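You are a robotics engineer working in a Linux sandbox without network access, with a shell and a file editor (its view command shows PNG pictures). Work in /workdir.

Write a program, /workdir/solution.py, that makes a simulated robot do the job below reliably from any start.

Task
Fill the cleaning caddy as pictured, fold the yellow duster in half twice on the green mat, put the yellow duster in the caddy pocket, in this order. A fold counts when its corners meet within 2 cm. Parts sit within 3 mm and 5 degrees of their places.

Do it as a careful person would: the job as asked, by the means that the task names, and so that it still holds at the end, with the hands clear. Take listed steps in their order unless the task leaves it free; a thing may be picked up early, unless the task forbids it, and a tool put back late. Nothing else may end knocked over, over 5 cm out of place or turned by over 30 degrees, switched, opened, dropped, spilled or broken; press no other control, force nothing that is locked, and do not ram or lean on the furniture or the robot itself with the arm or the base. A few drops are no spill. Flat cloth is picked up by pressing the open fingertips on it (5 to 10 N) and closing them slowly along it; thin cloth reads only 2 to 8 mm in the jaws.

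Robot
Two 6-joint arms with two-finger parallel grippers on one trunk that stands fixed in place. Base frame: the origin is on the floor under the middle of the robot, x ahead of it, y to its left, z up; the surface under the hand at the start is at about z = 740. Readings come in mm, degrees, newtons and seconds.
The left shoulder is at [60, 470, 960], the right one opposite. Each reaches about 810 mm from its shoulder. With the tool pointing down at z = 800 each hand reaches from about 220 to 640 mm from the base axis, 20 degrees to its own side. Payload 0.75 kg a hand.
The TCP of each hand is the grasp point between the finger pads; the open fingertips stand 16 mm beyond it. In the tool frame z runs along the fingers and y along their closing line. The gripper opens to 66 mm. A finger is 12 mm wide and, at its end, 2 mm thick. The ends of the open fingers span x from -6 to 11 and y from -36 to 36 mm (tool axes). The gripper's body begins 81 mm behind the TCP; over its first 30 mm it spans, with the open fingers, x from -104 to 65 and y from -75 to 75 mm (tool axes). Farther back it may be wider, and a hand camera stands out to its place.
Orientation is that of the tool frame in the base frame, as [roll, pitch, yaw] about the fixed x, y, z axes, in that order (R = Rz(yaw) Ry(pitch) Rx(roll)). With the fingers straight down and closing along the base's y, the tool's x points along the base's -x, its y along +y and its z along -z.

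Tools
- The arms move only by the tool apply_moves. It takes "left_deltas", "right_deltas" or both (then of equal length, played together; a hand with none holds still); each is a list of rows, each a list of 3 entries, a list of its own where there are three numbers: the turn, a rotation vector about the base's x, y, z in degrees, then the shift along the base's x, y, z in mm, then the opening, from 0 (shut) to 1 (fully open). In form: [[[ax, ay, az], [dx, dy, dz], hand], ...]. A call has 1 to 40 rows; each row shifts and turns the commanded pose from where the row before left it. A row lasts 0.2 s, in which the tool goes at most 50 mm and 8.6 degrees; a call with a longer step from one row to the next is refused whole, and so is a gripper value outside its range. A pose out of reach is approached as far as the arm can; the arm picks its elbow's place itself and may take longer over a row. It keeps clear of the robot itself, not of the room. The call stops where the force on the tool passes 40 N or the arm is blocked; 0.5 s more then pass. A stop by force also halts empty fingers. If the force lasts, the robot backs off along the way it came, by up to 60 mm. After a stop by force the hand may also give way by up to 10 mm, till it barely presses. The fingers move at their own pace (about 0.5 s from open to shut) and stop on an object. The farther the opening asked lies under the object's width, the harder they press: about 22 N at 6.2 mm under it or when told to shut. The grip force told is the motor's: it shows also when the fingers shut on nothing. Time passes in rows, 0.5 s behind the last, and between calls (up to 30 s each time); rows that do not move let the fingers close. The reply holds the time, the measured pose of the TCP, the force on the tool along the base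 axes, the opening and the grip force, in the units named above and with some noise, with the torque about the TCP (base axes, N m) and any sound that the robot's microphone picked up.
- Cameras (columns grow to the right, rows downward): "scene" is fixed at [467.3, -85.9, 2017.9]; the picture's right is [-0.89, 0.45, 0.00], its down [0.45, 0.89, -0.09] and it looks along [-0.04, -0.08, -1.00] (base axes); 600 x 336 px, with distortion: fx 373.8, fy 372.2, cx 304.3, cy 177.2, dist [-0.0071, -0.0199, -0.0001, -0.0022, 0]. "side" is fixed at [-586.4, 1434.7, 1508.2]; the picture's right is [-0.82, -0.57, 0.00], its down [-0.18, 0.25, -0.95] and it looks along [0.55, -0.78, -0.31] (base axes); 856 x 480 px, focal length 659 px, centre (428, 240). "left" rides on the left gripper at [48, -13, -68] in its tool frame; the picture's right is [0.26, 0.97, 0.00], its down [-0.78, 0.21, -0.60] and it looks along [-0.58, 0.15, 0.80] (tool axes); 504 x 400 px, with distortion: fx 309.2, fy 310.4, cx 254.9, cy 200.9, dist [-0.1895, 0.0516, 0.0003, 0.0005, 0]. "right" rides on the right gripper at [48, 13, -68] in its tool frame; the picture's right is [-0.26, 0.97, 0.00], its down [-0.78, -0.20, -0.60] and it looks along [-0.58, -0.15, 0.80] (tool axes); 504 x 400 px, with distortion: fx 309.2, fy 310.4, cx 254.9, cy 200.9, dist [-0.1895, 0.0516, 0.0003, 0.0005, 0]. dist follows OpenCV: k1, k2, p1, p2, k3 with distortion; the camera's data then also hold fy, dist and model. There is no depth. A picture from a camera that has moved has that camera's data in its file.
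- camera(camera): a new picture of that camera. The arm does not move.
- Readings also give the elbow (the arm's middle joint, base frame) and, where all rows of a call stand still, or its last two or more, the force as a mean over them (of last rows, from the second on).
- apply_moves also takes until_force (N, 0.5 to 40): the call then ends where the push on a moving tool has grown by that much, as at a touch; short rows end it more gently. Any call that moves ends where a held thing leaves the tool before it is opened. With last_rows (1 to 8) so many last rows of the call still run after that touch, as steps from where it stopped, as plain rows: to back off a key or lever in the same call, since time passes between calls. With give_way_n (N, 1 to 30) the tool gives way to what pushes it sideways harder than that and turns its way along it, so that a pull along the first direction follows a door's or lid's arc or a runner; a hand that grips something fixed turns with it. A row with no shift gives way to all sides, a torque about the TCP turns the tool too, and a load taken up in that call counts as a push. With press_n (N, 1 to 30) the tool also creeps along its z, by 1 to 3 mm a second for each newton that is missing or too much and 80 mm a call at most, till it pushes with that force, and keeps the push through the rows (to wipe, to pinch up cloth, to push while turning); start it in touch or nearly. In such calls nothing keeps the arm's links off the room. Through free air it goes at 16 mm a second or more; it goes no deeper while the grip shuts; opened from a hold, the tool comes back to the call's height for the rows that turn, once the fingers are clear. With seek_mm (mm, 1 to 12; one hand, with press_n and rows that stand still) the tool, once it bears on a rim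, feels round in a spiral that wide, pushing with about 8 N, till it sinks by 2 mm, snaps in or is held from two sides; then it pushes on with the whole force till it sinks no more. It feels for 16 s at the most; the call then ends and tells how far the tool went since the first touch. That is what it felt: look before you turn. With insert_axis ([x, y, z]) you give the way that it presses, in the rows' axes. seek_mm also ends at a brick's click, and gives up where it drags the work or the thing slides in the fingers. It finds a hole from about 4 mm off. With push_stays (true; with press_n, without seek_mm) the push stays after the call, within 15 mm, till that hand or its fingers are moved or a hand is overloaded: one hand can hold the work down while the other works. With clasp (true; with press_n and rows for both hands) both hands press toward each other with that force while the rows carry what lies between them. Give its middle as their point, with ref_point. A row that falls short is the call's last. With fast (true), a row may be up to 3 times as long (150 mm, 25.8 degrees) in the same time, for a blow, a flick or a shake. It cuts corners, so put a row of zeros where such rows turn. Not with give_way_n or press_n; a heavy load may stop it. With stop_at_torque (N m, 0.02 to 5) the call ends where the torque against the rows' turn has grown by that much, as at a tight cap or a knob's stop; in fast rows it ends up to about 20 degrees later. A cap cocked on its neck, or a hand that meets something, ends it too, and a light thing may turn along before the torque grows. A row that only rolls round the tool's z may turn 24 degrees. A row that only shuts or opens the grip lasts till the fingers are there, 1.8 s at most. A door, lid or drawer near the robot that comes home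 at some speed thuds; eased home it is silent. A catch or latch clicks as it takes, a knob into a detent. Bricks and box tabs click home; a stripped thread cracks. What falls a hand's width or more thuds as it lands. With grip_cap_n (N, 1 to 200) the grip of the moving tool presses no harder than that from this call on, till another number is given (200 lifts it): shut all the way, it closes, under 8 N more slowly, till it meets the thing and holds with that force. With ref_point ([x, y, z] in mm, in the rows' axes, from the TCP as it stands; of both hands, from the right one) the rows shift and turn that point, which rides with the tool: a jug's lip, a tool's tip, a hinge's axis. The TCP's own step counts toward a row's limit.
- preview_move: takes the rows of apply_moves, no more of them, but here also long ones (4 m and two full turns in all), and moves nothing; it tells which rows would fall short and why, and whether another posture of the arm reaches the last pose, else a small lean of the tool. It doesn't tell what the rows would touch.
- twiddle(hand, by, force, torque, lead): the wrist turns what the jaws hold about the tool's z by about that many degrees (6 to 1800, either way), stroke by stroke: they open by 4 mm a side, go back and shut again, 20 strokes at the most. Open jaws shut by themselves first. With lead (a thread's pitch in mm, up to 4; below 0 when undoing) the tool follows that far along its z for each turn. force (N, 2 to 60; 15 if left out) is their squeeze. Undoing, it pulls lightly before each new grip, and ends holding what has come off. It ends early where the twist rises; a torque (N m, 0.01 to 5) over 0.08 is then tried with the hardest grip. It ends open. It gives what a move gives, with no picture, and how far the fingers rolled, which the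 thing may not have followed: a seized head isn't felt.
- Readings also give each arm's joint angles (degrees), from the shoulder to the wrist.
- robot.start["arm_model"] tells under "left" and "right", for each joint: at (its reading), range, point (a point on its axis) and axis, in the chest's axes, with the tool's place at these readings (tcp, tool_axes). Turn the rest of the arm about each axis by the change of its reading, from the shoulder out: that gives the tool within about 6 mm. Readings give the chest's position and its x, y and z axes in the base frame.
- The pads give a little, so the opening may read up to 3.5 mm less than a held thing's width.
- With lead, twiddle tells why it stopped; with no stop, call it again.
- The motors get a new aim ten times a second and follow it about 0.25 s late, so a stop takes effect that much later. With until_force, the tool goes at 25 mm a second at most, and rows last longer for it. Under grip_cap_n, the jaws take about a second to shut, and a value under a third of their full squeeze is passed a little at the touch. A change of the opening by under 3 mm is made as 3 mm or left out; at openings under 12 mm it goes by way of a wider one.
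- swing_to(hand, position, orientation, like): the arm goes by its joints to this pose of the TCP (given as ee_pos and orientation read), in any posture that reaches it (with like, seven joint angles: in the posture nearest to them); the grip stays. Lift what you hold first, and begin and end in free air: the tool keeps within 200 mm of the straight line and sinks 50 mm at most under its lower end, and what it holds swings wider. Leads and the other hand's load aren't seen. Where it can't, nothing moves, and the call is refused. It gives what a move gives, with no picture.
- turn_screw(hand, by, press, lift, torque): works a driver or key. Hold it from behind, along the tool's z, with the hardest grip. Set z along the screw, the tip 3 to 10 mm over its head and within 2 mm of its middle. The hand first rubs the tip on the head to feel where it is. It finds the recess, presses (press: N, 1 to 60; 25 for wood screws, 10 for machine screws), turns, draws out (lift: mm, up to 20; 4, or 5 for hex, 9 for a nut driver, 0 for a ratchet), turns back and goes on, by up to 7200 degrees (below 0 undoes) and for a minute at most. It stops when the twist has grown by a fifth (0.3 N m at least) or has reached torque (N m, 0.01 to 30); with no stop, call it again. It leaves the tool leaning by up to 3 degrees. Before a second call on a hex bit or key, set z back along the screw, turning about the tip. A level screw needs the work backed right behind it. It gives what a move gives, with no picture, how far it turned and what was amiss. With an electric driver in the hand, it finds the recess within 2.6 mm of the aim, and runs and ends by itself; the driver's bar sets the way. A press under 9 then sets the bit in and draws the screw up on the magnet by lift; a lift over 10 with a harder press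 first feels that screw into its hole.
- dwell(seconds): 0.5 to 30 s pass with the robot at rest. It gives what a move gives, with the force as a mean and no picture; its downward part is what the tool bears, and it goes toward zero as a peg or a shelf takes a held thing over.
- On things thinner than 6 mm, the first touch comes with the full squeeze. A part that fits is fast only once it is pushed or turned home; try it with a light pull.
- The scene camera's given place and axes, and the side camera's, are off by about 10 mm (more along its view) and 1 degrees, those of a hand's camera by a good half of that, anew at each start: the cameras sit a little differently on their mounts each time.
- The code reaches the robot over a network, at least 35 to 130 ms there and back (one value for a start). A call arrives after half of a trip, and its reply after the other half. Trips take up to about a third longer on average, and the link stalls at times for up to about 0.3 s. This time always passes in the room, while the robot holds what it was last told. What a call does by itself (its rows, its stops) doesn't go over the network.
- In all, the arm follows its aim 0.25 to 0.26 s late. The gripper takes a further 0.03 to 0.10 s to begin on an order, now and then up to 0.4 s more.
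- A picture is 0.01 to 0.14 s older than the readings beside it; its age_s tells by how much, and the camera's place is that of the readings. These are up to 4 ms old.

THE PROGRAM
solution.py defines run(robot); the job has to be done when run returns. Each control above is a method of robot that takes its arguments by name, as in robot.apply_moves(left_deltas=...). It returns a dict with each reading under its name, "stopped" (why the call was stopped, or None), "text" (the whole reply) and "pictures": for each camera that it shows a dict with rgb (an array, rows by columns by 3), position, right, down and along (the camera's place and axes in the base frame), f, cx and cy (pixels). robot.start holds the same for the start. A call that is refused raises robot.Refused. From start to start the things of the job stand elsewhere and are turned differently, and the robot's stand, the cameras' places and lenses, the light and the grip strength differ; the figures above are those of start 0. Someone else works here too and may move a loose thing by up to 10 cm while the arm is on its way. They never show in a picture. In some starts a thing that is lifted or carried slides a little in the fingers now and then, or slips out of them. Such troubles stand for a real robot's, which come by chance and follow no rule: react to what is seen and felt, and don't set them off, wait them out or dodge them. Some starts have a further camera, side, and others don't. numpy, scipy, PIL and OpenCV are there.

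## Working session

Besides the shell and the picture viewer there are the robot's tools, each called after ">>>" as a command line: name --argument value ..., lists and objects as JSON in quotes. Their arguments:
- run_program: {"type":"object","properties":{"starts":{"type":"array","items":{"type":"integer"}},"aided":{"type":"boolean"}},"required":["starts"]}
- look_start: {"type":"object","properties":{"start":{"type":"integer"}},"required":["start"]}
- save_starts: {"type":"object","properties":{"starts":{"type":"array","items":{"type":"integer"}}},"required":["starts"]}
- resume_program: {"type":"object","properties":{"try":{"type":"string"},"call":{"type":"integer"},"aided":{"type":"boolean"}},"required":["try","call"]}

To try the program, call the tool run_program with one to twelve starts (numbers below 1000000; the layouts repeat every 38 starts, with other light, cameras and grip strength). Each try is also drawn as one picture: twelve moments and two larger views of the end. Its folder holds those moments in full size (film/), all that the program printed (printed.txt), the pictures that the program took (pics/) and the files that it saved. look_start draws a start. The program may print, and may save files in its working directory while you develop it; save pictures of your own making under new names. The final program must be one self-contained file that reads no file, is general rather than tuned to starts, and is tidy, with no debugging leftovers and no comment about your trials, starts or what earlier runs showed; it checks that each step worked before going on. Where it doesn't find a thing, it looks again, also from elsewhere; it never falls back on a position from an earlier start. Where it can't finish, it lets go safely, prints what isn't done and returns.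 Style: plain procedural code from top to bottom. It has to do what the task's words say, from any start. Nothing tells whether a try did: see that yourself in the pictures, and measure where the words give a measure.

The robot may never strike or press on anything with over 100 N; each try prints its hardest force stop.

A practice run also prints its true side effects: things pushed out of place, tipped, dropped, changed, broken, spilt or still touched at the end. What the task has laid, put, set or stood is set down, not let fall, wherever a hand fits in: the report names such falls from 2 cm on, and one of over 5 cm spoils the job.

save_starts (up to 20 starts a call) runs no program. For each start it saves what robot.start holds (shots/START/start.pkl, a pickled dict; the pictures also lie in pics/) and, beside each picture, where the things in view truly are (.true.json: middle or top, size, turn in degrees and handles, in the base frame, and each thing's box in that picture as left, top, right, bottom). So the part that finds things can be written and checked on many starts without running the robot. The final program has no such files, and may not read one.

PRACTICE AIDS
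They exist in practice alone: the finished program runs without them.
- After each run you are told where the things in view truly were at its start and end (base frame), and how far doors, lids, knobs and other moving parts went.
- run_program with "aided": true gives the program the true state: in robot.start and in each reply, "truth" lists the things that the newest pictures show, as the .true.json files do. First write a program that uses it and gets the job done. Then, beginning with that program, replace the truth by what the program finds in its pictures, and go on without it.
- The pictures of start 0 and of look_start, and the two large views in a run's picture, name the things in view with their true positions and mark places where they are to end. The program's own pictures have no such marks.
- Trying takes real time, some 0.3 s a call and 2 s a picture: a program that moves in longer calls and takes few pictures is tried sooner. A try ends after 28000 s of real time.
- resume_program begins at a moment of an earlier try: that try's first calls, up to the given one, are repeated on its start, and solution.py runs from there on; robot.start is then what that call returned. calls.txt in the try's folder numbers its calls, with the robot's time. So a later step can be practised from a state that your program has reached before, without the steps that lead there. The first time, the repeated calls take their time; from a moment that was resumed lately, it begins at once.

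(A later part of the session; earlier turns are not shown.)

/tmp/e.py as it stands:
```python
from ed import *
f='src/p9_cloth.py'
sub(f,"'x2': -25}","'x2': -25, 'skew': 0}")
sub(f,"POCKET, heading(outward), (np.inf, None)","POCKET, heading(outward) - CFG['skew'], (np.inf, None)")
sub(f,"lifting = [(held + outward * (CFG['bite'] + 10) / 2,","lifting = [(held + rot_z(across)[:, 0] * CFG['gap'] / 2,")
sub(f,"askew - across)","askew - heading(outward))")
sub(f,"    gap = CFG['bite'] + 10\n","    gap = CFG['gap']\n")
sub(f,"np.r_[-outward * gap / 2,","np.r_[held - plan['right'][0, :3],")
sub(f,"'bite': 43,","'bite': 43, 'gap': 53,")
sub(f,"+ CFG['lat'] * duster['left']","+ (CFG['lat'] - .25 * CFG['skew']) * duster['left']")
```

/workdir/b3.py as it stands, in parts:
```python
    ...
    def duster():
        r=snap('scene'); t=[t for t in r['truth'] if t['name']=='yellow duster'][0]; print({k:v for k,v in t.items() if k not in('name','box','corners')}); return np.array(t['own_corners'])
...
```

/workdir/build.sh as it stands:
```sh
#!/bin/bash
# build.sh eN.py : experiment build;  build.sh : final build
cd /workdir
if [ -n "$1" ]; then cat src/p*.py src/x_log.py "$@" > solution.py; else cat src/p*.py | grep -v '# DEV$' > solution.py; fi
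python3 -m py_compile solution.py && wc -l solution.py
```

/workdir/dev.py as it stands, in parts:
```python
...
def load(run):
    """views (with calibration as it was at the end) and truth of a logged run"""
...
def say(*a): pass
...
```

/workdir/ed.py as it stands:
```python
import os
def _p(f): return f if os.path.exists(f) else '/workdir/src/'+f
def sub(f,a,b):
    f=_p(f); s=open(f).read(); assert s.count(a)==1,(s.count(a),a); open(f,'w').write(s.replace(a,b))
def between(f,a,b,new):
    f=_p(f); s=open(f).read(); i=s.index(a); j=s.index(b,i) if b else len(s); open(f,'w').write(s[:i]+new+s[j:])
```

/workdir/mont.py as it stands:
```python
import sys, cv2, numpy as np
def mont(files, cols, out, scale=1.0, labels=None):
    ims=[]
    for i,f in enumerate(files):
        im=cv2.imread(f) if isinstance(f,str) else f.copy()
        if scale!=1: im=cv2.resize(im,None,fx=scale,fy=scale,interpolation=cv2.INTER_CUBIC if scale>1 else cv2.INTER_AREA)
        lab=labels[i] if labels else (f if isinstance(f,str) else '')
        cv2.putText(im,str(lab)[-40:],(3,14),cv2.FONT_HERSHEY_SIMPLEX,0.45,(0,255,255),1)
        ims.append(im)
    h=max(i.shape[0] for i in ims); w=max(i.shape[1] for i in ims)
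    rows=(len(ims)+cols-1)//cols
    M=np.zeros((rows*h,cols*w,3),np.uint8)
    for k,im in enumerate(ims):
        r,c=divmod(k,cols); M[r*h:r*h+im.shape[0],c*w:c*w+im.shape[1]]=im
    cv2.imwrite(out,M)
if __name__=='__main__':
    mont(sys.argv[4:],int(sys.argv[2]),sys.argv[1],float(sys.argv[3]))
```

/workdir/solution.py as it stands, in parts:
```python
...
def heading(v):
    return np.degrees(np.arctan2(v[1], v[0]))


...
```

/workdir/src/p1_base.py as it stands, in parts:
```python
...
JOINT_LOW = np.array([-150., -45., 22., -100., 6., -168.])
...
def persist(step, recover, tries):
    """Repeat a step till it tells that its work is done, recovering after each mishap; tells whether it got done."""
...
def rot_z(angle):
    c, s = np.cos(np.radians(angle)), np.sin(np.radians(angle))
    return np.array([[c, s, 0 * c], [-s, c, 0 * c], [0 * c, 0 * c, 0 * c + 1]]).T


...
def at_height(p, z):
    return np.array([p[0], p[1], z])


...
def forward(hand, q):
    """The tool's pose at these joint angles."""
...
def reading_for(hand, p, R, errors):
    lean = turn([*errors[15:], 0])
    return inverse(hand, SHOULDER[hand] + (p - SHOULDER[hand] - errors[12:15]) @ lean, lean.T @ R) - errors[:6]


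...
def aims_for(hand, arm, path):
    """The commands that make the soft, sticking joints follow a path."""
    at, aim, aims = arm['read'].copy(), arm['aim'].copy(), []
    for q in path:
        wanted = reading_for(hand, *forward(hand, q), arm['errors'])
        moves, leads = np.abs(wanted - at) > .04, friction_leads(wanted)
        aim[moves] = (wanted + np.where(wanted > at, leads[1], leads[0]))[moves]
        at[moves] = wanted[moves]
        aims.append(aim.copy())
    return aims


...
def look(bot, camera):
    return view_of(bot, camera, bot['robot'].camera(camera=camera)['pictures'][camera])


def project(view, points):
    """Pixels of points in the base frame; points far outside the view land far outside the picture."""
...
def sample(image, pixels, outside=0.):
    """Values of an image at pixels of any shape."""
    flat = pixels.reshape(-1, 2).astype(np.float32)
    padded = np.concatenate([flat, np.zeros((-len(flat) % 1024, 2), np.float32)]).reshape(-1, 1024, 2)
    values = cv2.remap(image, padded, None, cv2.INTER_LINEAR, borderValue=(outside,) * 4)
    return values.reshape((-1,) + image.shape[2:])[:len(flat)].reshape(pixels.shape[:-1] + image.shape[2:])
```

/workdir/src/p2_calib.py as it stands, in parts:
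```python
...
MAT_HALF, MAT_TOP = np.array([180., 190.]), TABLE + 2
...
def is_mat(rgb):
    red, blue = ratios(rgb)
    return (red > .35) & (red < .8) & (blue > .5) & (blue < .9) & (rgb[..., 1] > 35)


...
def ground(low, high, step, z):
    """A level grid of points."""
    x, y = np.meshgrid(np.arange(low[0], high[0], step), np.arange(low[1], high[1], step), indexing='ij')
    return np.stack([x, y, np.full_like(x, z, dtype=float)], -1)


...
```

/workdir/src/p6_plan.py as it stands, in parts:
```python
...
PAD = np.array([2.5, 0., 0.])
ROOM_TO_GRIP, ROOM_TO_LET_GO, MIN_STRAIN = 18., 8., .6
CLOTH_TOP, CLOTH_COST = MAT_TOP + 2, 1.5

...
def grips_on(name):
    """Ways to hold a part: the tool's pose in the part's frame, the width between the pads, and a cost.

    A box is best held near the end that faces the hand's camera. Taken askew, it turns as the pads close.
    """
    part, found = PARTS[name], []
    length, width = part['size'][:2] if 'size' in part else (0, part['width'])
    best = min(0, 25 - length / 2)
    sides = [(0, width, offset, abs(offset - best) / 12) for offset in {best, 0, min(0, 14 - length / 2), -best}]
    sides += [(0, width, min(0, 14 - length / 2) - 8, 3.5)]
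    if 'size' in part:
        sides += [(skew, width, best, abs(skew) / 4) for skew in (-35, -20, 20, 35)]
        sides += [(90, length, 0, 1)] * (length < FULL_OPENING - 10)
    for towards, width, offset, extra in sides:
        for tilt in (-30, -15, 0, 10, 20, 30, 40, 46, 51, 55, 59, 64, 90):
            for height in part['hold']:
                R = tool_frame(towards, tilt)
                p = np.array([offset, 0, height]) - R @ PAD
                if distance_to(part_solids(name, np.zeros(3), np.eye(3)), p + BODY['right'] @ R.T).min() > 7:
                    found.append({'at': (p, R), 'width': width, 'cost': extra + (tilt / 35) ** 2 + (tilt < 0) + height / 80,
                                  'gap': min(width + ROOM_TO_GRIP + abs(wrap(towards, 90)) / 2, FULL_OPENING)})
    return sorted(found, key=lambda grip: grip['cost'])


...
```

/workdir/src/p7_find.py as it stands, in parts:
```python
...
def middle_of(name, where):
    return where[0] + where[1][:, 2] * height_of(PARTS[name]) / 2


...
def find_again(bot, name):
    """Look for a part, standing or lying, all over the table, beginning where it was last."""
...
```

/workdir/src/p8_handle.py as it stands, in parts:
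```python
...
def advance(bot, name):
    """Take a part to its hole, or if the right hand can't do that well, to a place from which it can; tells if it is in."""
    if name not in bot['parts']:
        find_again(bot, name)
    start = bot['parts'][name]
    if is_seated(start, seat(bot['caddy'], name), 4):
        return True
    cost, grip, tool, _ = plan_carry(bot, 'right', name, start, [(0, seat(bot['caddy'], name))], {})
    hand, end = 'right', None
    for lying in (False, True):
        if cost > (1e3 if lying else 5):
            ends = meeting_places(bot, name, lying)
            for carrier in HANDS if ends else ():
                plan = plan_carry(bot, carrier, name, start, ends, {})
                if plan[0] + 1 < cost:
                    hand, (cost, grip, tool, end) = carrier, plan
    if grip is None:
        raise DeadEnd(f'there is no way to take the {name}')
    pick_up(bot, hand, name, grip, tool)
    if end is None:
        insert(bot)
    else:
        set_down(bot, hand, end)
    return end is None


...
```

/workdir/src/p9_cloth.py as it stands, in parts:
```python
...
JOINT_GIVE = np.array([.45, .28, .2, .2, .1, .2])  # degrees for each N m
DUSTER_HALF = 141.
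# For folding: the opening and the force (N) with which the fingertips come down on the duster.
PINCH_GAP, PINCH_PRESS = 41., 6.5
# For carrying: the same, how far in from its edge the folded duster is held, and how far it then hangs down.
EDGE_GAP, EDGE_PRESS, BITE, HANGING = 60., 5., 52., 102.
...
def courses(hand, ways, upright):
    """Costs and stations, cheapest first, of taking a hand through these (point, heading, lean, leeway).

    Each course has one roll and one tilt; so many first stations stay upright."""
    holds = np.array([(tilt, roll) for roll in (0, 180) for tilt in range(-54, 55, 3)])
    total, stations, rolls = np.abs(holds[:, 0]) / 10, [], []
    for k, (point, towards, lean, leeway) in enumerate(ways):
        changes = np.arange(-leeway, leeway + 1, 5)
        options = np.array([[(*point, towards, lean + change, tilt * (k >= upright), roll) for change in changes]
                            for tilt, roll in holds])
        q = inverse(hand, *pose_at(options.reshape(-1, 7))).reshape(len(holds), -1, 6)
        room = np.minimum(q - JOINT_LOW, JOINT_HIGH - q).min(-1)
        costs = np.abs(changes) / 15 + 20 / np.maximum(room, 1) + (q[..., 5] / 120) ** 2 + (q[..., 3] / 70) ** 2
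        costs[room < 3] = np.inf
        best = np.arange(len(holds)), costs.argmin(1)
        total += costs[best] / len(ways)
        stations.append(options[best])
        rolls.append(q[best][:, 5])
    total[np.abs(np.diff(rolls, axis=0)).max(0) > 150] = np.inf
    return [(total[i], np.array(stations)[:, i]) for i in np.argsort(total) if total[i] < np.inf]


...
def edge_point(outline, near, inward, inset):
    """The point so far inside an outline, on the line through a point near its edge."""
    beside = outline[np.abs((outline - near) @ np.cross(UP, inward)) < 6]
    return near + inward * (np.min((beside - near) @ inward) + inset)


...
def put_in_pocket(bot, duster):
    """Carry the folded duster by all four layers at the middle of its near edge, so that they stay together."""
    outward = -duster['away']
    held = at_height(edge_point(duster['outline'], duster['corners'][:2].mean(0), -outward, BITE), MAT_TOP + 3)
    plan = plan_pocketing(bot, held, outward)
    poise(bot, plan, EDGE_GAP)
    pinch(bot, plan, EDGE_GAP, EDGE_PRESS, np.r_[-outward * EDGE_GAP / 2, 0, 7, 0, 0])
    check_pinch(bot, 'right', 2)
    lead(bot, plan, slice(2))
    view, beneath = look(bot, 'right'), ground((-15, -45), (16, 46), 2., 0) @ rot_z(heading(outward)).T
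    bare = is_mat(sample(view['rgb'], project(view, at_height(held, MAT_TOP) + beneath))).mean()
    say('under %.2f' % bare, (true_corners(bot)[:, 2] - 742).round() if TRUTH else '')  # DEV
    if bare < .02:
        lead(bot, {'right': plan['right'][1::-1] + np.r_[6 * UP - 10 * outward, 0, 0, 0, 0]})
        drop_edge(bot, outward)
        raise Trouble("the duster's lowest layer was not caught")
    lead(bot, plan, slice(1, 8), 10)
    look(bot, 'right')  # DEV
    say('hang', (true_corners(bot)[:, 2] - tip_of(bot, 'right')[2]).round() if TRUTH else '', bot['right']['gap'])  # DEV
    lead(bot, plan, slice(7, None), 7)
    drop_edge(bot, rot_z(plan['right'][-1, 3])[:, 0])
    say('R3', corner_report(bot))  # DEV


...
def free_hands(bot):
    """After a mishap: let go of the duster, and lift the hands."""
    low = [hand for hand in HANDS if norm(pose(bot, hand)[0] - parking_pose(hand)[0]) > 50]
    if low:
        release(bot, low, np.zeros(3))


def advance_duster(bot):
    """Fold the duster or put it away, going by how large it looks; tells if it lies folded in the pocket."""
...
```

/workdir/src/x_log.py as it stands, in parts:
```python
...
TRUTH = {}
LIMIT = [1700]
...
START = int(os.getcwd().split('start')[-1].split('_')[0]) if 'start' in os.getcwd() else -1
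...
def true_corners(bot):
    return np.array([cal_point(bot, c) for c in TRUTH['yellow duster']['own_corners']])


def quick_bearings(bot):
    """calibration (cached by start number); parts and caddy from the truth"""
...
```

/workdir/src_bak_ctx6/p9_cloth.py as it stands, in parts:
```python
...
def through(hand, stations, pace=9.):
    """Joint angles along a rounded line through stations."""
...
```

```bash
cd /workdir; for e in e39 e40 e41 e42; do echo "== $e"; grep -n 'CFG\|VARIANTS' $e.py | cut -c1-260; done; grep -n 'bias\|CFG' runs/061_start1/solution.py | cut -c1-220; for r in 058 059 061; do echo == $r; for d in runs/${r}_*; do echo -n "${d##*start} "; grep -h 'cfg\|max\|under\|hang' $d/say.txt | sed 's/^\[[^]]*\] //;s/overhang.*//' | tail -n +1 | grep -v '^R pairs' | tr -s ' ' | tr '\n' ';' | cut -c1-250; echo; done; done | grep -v '^$'
```

```text
== e39
6:    CFG.update([dict(lean=3.5), dict(press=4), dict(skew=20, bite=41), dict(skew=30, lean=4, bite=39, gap=55)][k])
== e40
6:    CFG.update([dict(press=4), dict(press=4, lean=6, bite=47, gap=57), dict(press=5, bite=46, gap=54), dict(press=3, lean=6)][k])
== e41
6:    CFG.update(bite=46, gap=54)
7:    CFG.update([dict(share=1, lean=6), dict(share=1, lean=8, peel=4), dict(share=.6, lean=6, press=5), dict(press=5)][k])
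== e42
17:    CFG.update(bias=4, press=5)
18:    CFG.update([dict(bite=42, gap=51, lean=5.2), dict(bite=52, gap=60, lean=4.2)][k])
1581:    bias = np.clip((pose(bot, 'right')[0] - over[0]) * .5, -1.5, 1.5)
1584:        move(bot, 'right', goal - bias, turned, 2)
1707:CFG = {'bite': 43, 'gap': 53, 'lat': 0, 'h': 30, 'press': 6.5, 'towards': 20, 'lean': 5, 'peel': 7, 'x2': -25, 'share': 0, 'bias': 0}  # DEV
1943:    lip = at_height(edge_point(duster['outline'], duster['corners'][:2].mean(0) - CFG['bias'] * duster['left'], away, 12), MAT_TOP + 2)
1945:    crease = np.array([max(410, x + CFG['x2']), np.clip(-100, y - 65, y + 110), MAT_TOP])
1946:    plan = plan_halving(bot, points, heading(duster['left']), crease, CFG['towards'], 0, (50, 25))
1966:    lifted, h = held - outward * 60 + (HANGING + 35) * UP, CFG['h']
1967:    lifting = [(start, across, CFG['lean'], 0), (held - outward * 25 + 70 * UP, across, 0, 30), (lifted, across, 0, 30)]
1995:    gap = CFG['gap']
1996:    inner = at_height(edge_point(duster['outline'], duster['corners'][:2].mean(0) + CFG['lat'] * duster['left'], -outward, CFG['bite']), MAT_TOP + 3)
1997:    held = inner + outward * gap * CFG['share']
2000:    pinch(bot, plan, np.linspace(gap, 14, 8), CFG['press'], np.r_[held - plan['right'][0, :3], 0, CFG['peel'], 0, 0])
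2243:    CFG.update(bias=4, press=5)
2244:    CFG.update([dict(bite=42, gap=51, lean=5.2), dict(bite=52, gap=60, lean=4.2)][k])
== 058
1 cfg 3;R [ 5 11 6] [-6 1 -4] z749 max 12 ;under 0.00 [ 1. 82. 80. 72.];R [-3 0 -3] [-46 -23 -20] z746 max 46 ;under 0.47 [78. 81. 76. 82.];hang [ 8. 11. 6. 12.] 4.5;R3 [-12 -7 -10] [-19 -12 -8] z756 max 23;
154 cfg 3;R [ 8 14 7] [-2 -3 -5] z749 max 14 ;under 0.00 [ 1. 74. 71. 32.];R [-10 7 1] [-57 -25 -20] z746 max 58 ;under 0.51 [80. 87. 82. 93.];hang [ 5. 12. 7. 20.] 4.4;R3 [-17 -2 -5] [-28 -2 0] z757 max 34;
155 cfg 1;R [5 9 2] [ 1 3 -2] z749 max 9 ;under 0.06 [ 63. 99. 103. 81.];hang [-7. 26. 28. 11.] 3.6;R3 [7 8 2] [ 8 14 11] z753 max 16;R [7 8 2] [ 8 14 11] z753 max 16 ;
162 cfg 2;R [6 8 7] [-2 6 -3] z749 max 10 ;under 0.00 [ 1. 87. 81. 53.];R [-4 4 1] [-47 -19 -27] z750 max 47 ;under 0.27 [ 72. 127. 101. 98.];hang [-2. 53. 29. 21.] 4.6;R3 [-4 -4 1] [-35 -12 -26] z763 max 35;
168 cfg 0;R [ 5 11 6] [-3 3 -3] z749 max 11 ;under 0.00 [ 1. 95. 83. 78.];R [ 7 10 -1] [-6 -5 -1] z752 max 14 ;under 0.13 [71. 95. 80. 74.];hang [ 1. 33. 17. 1.] 4.5;R3 [ 6 10 6] [ -8 -5 -11] z754 max 15;
170 cfg 0;R [ 5 10 3] [-4 1 -2] z749 max 11 ;under 0.00 [ 1. 78. 64. 25.];R [-23 4 -8] [-66 -33 -13] z762 max 70 ;under 0.28 [ 83. 110. 112. 77.];hang [11. 36. 40. 4.] 4.2;R3 [-28 5 -11] [-60 -18 -9] z772 max 66;
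175 cfg 1;R [4 9 3] [-5 -3 -4] z749 max 10 ;under 0.66 [ 70. 104. 74. 74.];hang [ 4. 32. 6. 5.] 3.6;R3 [ 9 19 17] [ -9 -11 -13] z752 max 22;R [ 9 19 17] [ -9 -11 -13] z752 max 22 ;
19 cfg 1;R [ 6 11 6] [-5 -9 -8] z749 max 15 ;under 0.16 [62. 86. 72. 68.];hang [-5. 10. 5. 0.] 4.3;R3 [ 7 14 9] [-1 -6 -8] z754 max 16;R [ 7 14 9] [-1 -6 -8] z754 max 16 ;
2 cfg 2;R [ 9 11 5] [-5 1 -7] z749 max 12 ;under 0.00 [ 1. 83. 77. 35.];R [12 16 8] [-27 -19 -22] z749 max 30 ;
22 cfg 2;R [ 3 11 4] [-5 2 1] z749 max 12 ;under 0.00 [ 1. 100. 88. 63.];R [2 6 1] [-23 -13 -9] z746 max 23 ;under 0.48 [69. 82. 79. 76.];hang [-8. 7. 3. -3.] 4.5;R3 [ 1 5 -2] [-16 -9 -8] z750 max 17;
7 cfg 0;R [ 8 11 4] [-4 -4 -7] z749 max 12 ;under 0.55 [ 70. 104. 89. 82.];hang [ -4. 24. -11. 3.] 3.5;R3 [13 13 7] [-4 -5 -9] z754 max 14;R [13 13 7] [-4 -5 -9] z754 max 14 ;
9 cfg 3;R [ 4 11 3] [-7 -3 -3] z749 max 12 ;under 0.00 [ 1. 80. 79. 70.];R [2 8 3] [-29 -26 -15] z744 max 30 ;under 0.38 [71. 83. 76. 73.];hang [-19. -8. -9. -11.] 4.2;R3 [2 5 2] [-5 -5 4] z750 max 9;
== 059
1 cfg 3;R [ 7 11 3] [-7 -2 -5] z749 max 12 ;under 0.39 [70. 94. 87. 75.];hang [-10. 24. 21. -0.] 3.6;R3 [ 9 14 14] [-14 -5 -8] z754 max 17;R [ 9 14 14] [-14 -5 -8] z754 max 17 ;
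154 cfg 3;R [10 14 9] [-9 -4 -8] z749 max 15 ;under 0.00 [ 1. 98. 95. 89.];R [17 16 7] [-29 -23 -25] z750 max 33 ;under 0.25 [ 94. 110. 90. 87.];hang [18. 38. 13. 10.] 4.6;R3 [12 14 5] [-22 -16 -15] z754 max 25;
155 cfg 1;R [ 7 11 6] [-2 1 -1] z749 max 12 ;R [ 6 11 8] [-1 -3 -2] z749 max 12 ;
162 cfg 2;R [6 9 4] [-4 1 -6] z749 max 9 ;under 0.32 [76. 98. 89. 82.];hang [ 5. 20. 12. 10.] 4.2;R3 [13 15 10] [-3 -1 -9] z754 max 15;R [13 15 10] [-3 -1 -9] z754 max 15 ;
168 cfg 0;R [ 9 13 7] [-7 -1 -3] z749 max 13 ;under 0.00 [ 1. 96. 87. 79.];R [11 13 9] [-10 -9 -9] z751 max 16 ;under 0.16 [ 69. 109. 103. 99.];hang [ 1. 35. 25. 27.] 4.5;R3 [-10 1 2] [37 42 41] z748 max 42;
170 cfg 0;R [ 7 10 2] [-4 1 -3] z749 max 11 ;under 0.00 [ 1. 81. 80. 59.];R [ 7 11 -3] [-25 -18 -12] z750 max 26 ;under 0.28 [ 80. 105. 83. 72.];hang [ 5. 31. 9. -1.] 4.6;R3 [ 8 11 1] [-17 -17 -18] z759 max 21;
175 cfg 1;R [5 9 1] [ 2 2 -3] z749 max 10 ;R [ 5 10 5] [ 1 -1 -4] z751 max 10 ;
19 cfg 1;R [ 6 11 4] [-3 -2 -3] z749 max 12 ;R [ 7 11 6] [-3 -3 -3] z750 max 12 ;
2 cfg 2;R [ 5 10 7] [-4 0 -5] z749 max 11 ;under 0.26 [79. 98. 89. 88.];hang [-1. 25. 17. 14.] 4.6;R3 [ 1 4 -10] [ 1 7 11] z753 max 16;R [ 1 4 -10] [ 1 7 11] z753 max 16 ;
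22 cfg 2;R [5 9 3] [ 0 1 -1] z749 max 10 ;under 0.43 [ 91. 118. 113. 107.];hang [15. 45. 42. 34.] 4.3;R3 [ 3 7 -1] [3 7 8] z753 max 10;R [ 3 7 -1] [3 7 8] z753 max 10 ;
7 cfg 0;R [10 12 5] [-4 2 -3] z749 max 12 ;under 0.36 [61. 88. 76. 68.];hang [-12. 15. 5. 2.] 4.4;R3 [ 8 6 -5] [0 8 5] z754 max 15;R [ 8 6 -5] [0 8 5] z754 max 15 ;
9 cfg 3;R [ 4 11 1] [-5 -1 -2] z749 max 11 ;under 0.00 [ 1. 101. 90. 85.];R [ 6 11 1] [-14 -13 -16] z751 max 18 ;under 0.27 [81. 97. 91. 88.];hang [-4. 10. 1. 0.] 4.8;R3 [ 9 14 10] [ -8 -8 -10] z753 max 16;
== 061
1 cfg 1;R [ 4 6 -1] [-2 3 1] z749 max 9 ;under 0.22 [ 62. 103. 71. 67.];hang [ 2. 35. 4. -1.] 4.2;R3 [14 16 16] [-4 1 -7] z753 max 18;
154 cfg 1;R [ 8 10 5] [-3 3 0] z749 max 10 ;under 0.09 [83. 96. 95. 92.];hang [ 8. 22. 22. 19.] 6.4;R3 [7 9 5] [4 8 5] z753 max 12;
155 cfg 1;R [ 8 11 4] [-8 -7 -7] z749 max 13 ;under 0.08 [ 84. 100. 96. 92.];hang [12. 35. 30. 23.] 10.2;R3 [ 8 12 7] [-3 -3 -6] z754 max 12;
162 cfg 0;R [4 9 4] [-3 2 -4] z749 max 10 ;under 0.39 [ 78. 101. 83. 81.];hang [10. 22. 15. 12.] 4.6;R3 [ 7 11 7] [ -5 -1 -11] z754 max 15;
168 cfg 0;R [ 8 13 8] [-6 -3 -6] z749 max 13 ;under 0.00 [ 1. 92. 69. 59.];
170 cfg 0;R [ 9 9 13] [ -4 0 -15] z749 max 21 ;under 0.18 [ 72. 103. 78. 79.];hang [-15. 12. 1. -8.] 4.1;R3 [18 32 34] [39 37 23] z756 max 50;
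175 cfg 1;R [4 9 1] [-3 -2 -2] z749 max 10 ;under 0.21 [ 79. 100. 96. 85.];hang [-135. 27. 16. 4.] 7.9;R3 [-24 -1 9] [12 11 6] z749 max 34;
19 cfg 1;R [ 8 12 5] [-4 -2 -5] z749 max 13 ;under 0.06 [ 73. 116. 107. 99.];hang [ 9. 44. 36. 26.] 3.8;R3 [ 9 14 12] [-2 -2 -6] z753 max 15;
2 cfg 0;R [ 6 10 5] [ -1 -3 -13] z749 max 15 ;under 0.32 [52. 76. 56. 53.];hang [-16. 4. -12. -15.] 4.2;R3 [ 1 -19 -9] [-10 18 7] z757 max 35;
22 cfg 0;R [3 9 2] [-3 -1 -3] z749 max 9 ;under 0.19 [71. 83. 77. 75.];hang [-5. 12. 3. 5.] 4.5;R3 [ 7 14 10] [-5 -1 -7] z754 max 14;
7 cfg 1;R [10 14 8] [-4 -3 -7] z750 max 14 ;under 0.25 [59. 93. 77. 70.];hang [-6. 21. 6. 4.] 8.4;R3 [10 12 9] [-7 0 -3] z753 max 12;
9 cfg 0;R [ 9 11 5] [-3 -3 -7] z750 max 12 ;under 0.00 [ 1. 102. 98. 59.];
```

```bash
cd /workdir; cat > t_x.py <<'EOF'
from dev import *
import pickle
np.set_printoptions(precision=0,suppress=True,linewidth=200)
for run in ('059','061','062'):
    A=[]
    for d in sorted(glob.glob(f'runs/{run}_start*')):
        L=pickle.load(open(d+'/log.pkl','rb')); T=None; mid=None
        for e in L:
            if e['tag']=='yellow duster 3': break
            for t in e['reply'].get('truth',[]):
                if t['name']=='yellow duster': T=t
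        if e['tag']!='yellow duster 3': continue
        bot=pickle.loads(e['state']); du=bot['duster']; C=np.array(T['own_corners'],float)
        F=np.c_[-du['away'],du['left']]
        A.append(np.r_[((C-T['centre'])@F).T.ravel(),C[:,2]-742,heading(du['away'])])
        if run=='061': print(d[-4:],A[-1])
    print(run,np.round(np.mean(A,0),1).tolist())
EOF
python3 t_x.py; sed -n 1938,1958p runs/061_start1/solution.py | cut -c1-170;  tail -22 runs/061_start1/solution.py
```

```text
059 [61.1, 65.3, 71.9, 67.7, 68.1, 64.5, 68.0, 63.9, 1.0, 7.0, 3.7, 2.0, 17.7]
art1 [64. 63. 70. 68. 66. 66. 69. 64.  1.  7.  4.  1. 19.]
t154 [62. 67. 71. 70. 64. 63. 66. 61.  1.  7.  4.  2. 16.]
t155 [61. 66. 72. 69. 72. 65. 65. 64.  1.  7.  4.  1. 17.]
t162 [64. 67. 72. 68. 66. 62. 68. 63.  1.  7.  4.  2. 20.]
t168 [60. 67. 73. 67. 69. 63. 66. 63.  1.  7.  4.  2. 20.]
t170 [58. 72. 68. 67. 70. 55. 70. 66.  1.  7.  4.  2. 18.]
t175 [63. 63. 72. 67. 68. 66. 66. 65.  1.  7.  4.  2. 18.]
rt19 [60. 64. 72. 67. 70. 65. 68. 66.  1.  7.  4.  2. 19.]
art2 [62. 67. 72. 68. 70. 57. 67. 69.  1.  7.  4.  2. 24.]
rt22 [63. 65. 72. 66. 67. 65. 66. 64.  1.  7.  4.  2. 18.]
art7 [59. 66. 72. 68. 69. 62. 66. 65.  1.  8.  4.  2. 18.]
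art9 [60. 65. 71. 69. 70. 64. 67. 68.  1.  8.  4.  3. 16.]
061 [61.2, 66.0, 71.5, 67.8, 68.4, 62.8, 67.1, 64.9, 1.0, 7.2, 4.0, 1.9, 18.6]
062 [60.8, 66.1, 72.1, 67.5, 68.9, 64.4, 67.7, 63.4, 1.1, 7.4, 4.2, 2.3, 18.3]


def fold_again(bot, duster):
    """Fold the doubled duster: one hand pinches both layers at the lip, the other one the top layer near the crease."""
    away, (x, y, _) = duster['away'], bot['mat']
    lip = at_height(edge_point(duster['outline'], duster['corners'][:2].mean(0) - CFG['bias'] * duster['left'], away, 12), MAT_TOP + 2)
    points = {'left': lip, 'right': at_height(edge_point(duster['outline'], lip, -away, 30), MAT_TOP + 4)}
    crease = np.array([max(410, x + CFG['x2']), np.clip(-100, y - 65, y + 110), MAT_TOP])
    plan = plan_halving(bot, points, heading(duster['left']), crease, CFG['towards'], 0, (50, 25))
    hover(bot, plan, PINCH_GAP)
    # The top layer's edge shows as a dark line; the fingertips have to come down just short of it.
    view, strip = look(bot, 'left'), ground((-6, -12), (11, 13), .5, 0)
    green = sample(view['rgb'][..., 1], project(view, lip + strip @ rot_z(heading(away)).T))
    short = strip[green.mean(1).argmin(), 0, 0] - 3
    say('edge', short)  # DEV
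    plan['left'][:, :3] -= short * rot_z(plan['left'][:, 3])[..., 1]
    halve(bot, plan, {'left': 2, 'right': 1})


def over_parts(bot, point):
    """A point, raised till the folded duster that hangs from it is clear of the parts."""


def play(bot, aims, grips=None):
    if TAG[0] == 'yellow duster 3' and grips and len(aims['right']) == 17:
        for a, b in ((0, 5), (5, 10), (10, 17)):
            real_play(bot, {'right': aims['right'][a:b]}, {'right': grips['right'][a:b]})
            look(bot, 'right')
    else:
        real_play(bot, aims, grips)


def experiment(bot):
    LIMIT[0] = 400
    k = STARTS.index(START) % 2
    CFG.update(bias=4, press=5)
    CFG.update([dict(bite=42, gap=51, lean=5.2), dict(bite=52, gap=60, lean=4.2)][k])
    quick_bearings(bot)
    say('cfg', k)
    persist(lambda: advance_duster(bot), lambda: free_hands(bot), 3)


STARTS = [168, 155, 162, 154, 170, 175, 2, 1, 9, 19, 22, 7]
```

```bash
cd /workdir; cp -r src src_bak_ctx13; cat > /tmp/ed1.py <<'EOF'
from ed import *
sub('src/p1_base.py','''    """The commands that make the soft, sticking joints follow a path."""
''','''    """The commands that make the soft, sticking joints follow a path; the elbow stays bent, lest it snap through."""
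''')
sub('src/p1_base.py','''        wanted = reading_for(hand, *forward(hand, q), arm['errors'])
''','''        wanted = reading_for(hand, *forward(hand, q), arm['errors'])
        wanted += max(0, JOINT_LOW[2] + 1.5 - wanted[2]) * np.array([0, -.5, 1, 0, -.5, 0])
''')
sub('src/p6_plan.py','''    sides += [(0, width, min(0, 14 - length / 2) - 8, 3.5)]
''','''    sides += [(0, width, min(0, 14 - length / 2) - short, extra) for short, extra in ((8, 3.5), (13, LAST_RESORT))]
''')
sub('src/p6_plan.py','''        for tilt in (-30, -15, 0, 10, 20, 30, 40, 46, 51, 55, 59, 64, 90):
''','''        for tilt in (-30, -15, 0, 10, 20, 30, 40, 46, 51, 55, 59, 64, 90) if extra < LAST_RESORT else (55, 59, 64):
''')
sub('src/p6_plan.py','''ROOM_TO_GRIP, ROOM_TO_LET_GO, MIN_STRAIN = 18., 8., .6
''','''ROOM_TO_GRIP, ROOM_TO_LET_GO, MIN_STRAIN, LAST_RESORT = 18., 8., .6, 12.
''')
sub('src/p6_plan.py','''Taken askew, it turns as the pads close.
''','''Taken askew, it turns as the pads close.
    A part at the end of the arm's reach is taken with the very fingertips.
''')
sub('src/p8_handle.py','''    if grip is None:
        raise DeadEnd''','''    if grip is None:
        bot['last seen'][name] = middle_of(name, start)
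        find_again(bot, name)
        raise DeadEnd''')
sub('src/p9_cloth.py','''    total, stations, rolls = np.abs(holds[:, 0]) / 10, [], []''','''    total, stations, rolls = np.abs(holds[:, 0]) / 10 + upright * holds[:, 1] / 180, [], []''')
sub('src/p9_cloth.py','''    outward = -duster['away']
    held = at_height(edge_point(duster['outline'], duster['corners'][:2].mean(0), -outward, BITE), MAT_TOP + 3)
''','''    outward, middle = -duster['away'], duster['corners'][:2].mean(0)
    if CFG['left']:  # DEV
        outward, middle = duster['left'], duster['corners'][[0, 3]].mean(0) - CFG['lat'] * duster['away']  # DEV
    held = at_height(edge_point(duster['outline'], middle, -outward, BITE), MAT_TOP + 3)
''')
sub('src/p9_cloth.py','''    view, beneath = look(bot, 'right'), ground((-15, -45), (16, 46), 2., 0) @ rot_z(heading(outward)).T
    bare = is_mat(sample(view['rgb'], project(view, at_height(held, MAT_TOP) + beneath))).mean()
    say('under %.2f' % bare, (true_corners(bot)[:, 2] - 742).round() if TRUTH else '')  # DEV
    if bare < .02:
''','''    view, beneath = look(bot, 'right'), ground((4, -40), (25, -17), 2., 0) @ rot_z(heading(outward)).T
    if plan['right'][0, 6]:
        beneath = 42 * outward - beneath
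    bare = is_mat(sample(view['rgb'], project(view, at_height(held, MAT_TOP) + beneath))).mean()
    say('under %.2f' % bare, (true_corners(bot)[:, 2] - 742).round() if TRUTH else '', bot['right']['gap'])  # DEV
    if bare < .15 and CFG['check']:
''')
sub('src/p9_cloth.py','''DUSTER_HALF = 141.
''','''DUSTER_HALF = 141.
CFG = {'left': 0, 'lat': 0, 'check': 1}  # DEV
''')
EOF
PYTHONPATH=. python3 /tmp/ed1.py; cat > e44.py <<'EOF'


def experiment(bot):
    LIMIT[0] = 400
    k = STARTS.index(START) % 2
    CFG.update(left=1, lat=(0, 15)[k], check=0)
    quick_bearings(bot)
    say('cfg', k)
    persist(lambda: advance_duster(bot), lambda: free_hands(bot), 4)


STARTS = [168, 155, 162, 154, 170, 175, 2, 1, 9, 19, 22, 7]
EOF
./build.sh e44.py; cat > t_y.py <<'EOF'
from dev import *
import dev,pickle
from multiprocessing import Pool
class Stop(Exception): pass
def _p(*a): raise Stop
OUT=[]
dev.poise=_p; dev.say=lambda *a: OUT.append(' '.join(str(x) for x in a)); dev.CFG.update(left=1)
for s in [168, 155, 162, 154, 170, 175, 2, 1, 9, 19, 22, 7]:
    L=pickle.load(open(f'runs/061_start{s}/log.pkl','rb')); e=[e for e in L if e['tag']=='yellow duster 3'][0]; bot=pickle.loads(e['state'])
    OUT.clear()
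    try: put_in_pocket(bot,bot['duster'])
    except Stop: pass
    except Trouble as t: OUT.append(str(t))
    print(s,OUT)
EOF
time python3 t_y.py
```

```text
2245 solution.py
168 ['plan3 4.7 [93. 25. 24.  0.]']
155 ['plan3 1.3 [103.  25.   0.   0.]']
162 ['plan3 1.6 [83. 25.  0.  0.]']
154 ['plan3 1.4 [97. 25.  0.  0.]']
170 ['plan3 1.4 [97. 25.  0.  0.]']
175 ['plan3 1.4 [92. 25.  0.  0.]']
2 ['plan3 1.5 [97. 25.  0.  0.]']
1 ['plan3 1.5 [91. 25.  0.  0.]']
9 ['plan3 1.8 [100.  25.   0.   0.]']
19 ['plan3 1.4 [98. 25.  0.  0.]']
22 ['plan3 1.3 [103.  25.   0.   0.]']
7 ['plan3 1.4 [96. 25.  0.  0.]']
real	0m11.537s
user	0m9.960s
sys	0m0.844s
```

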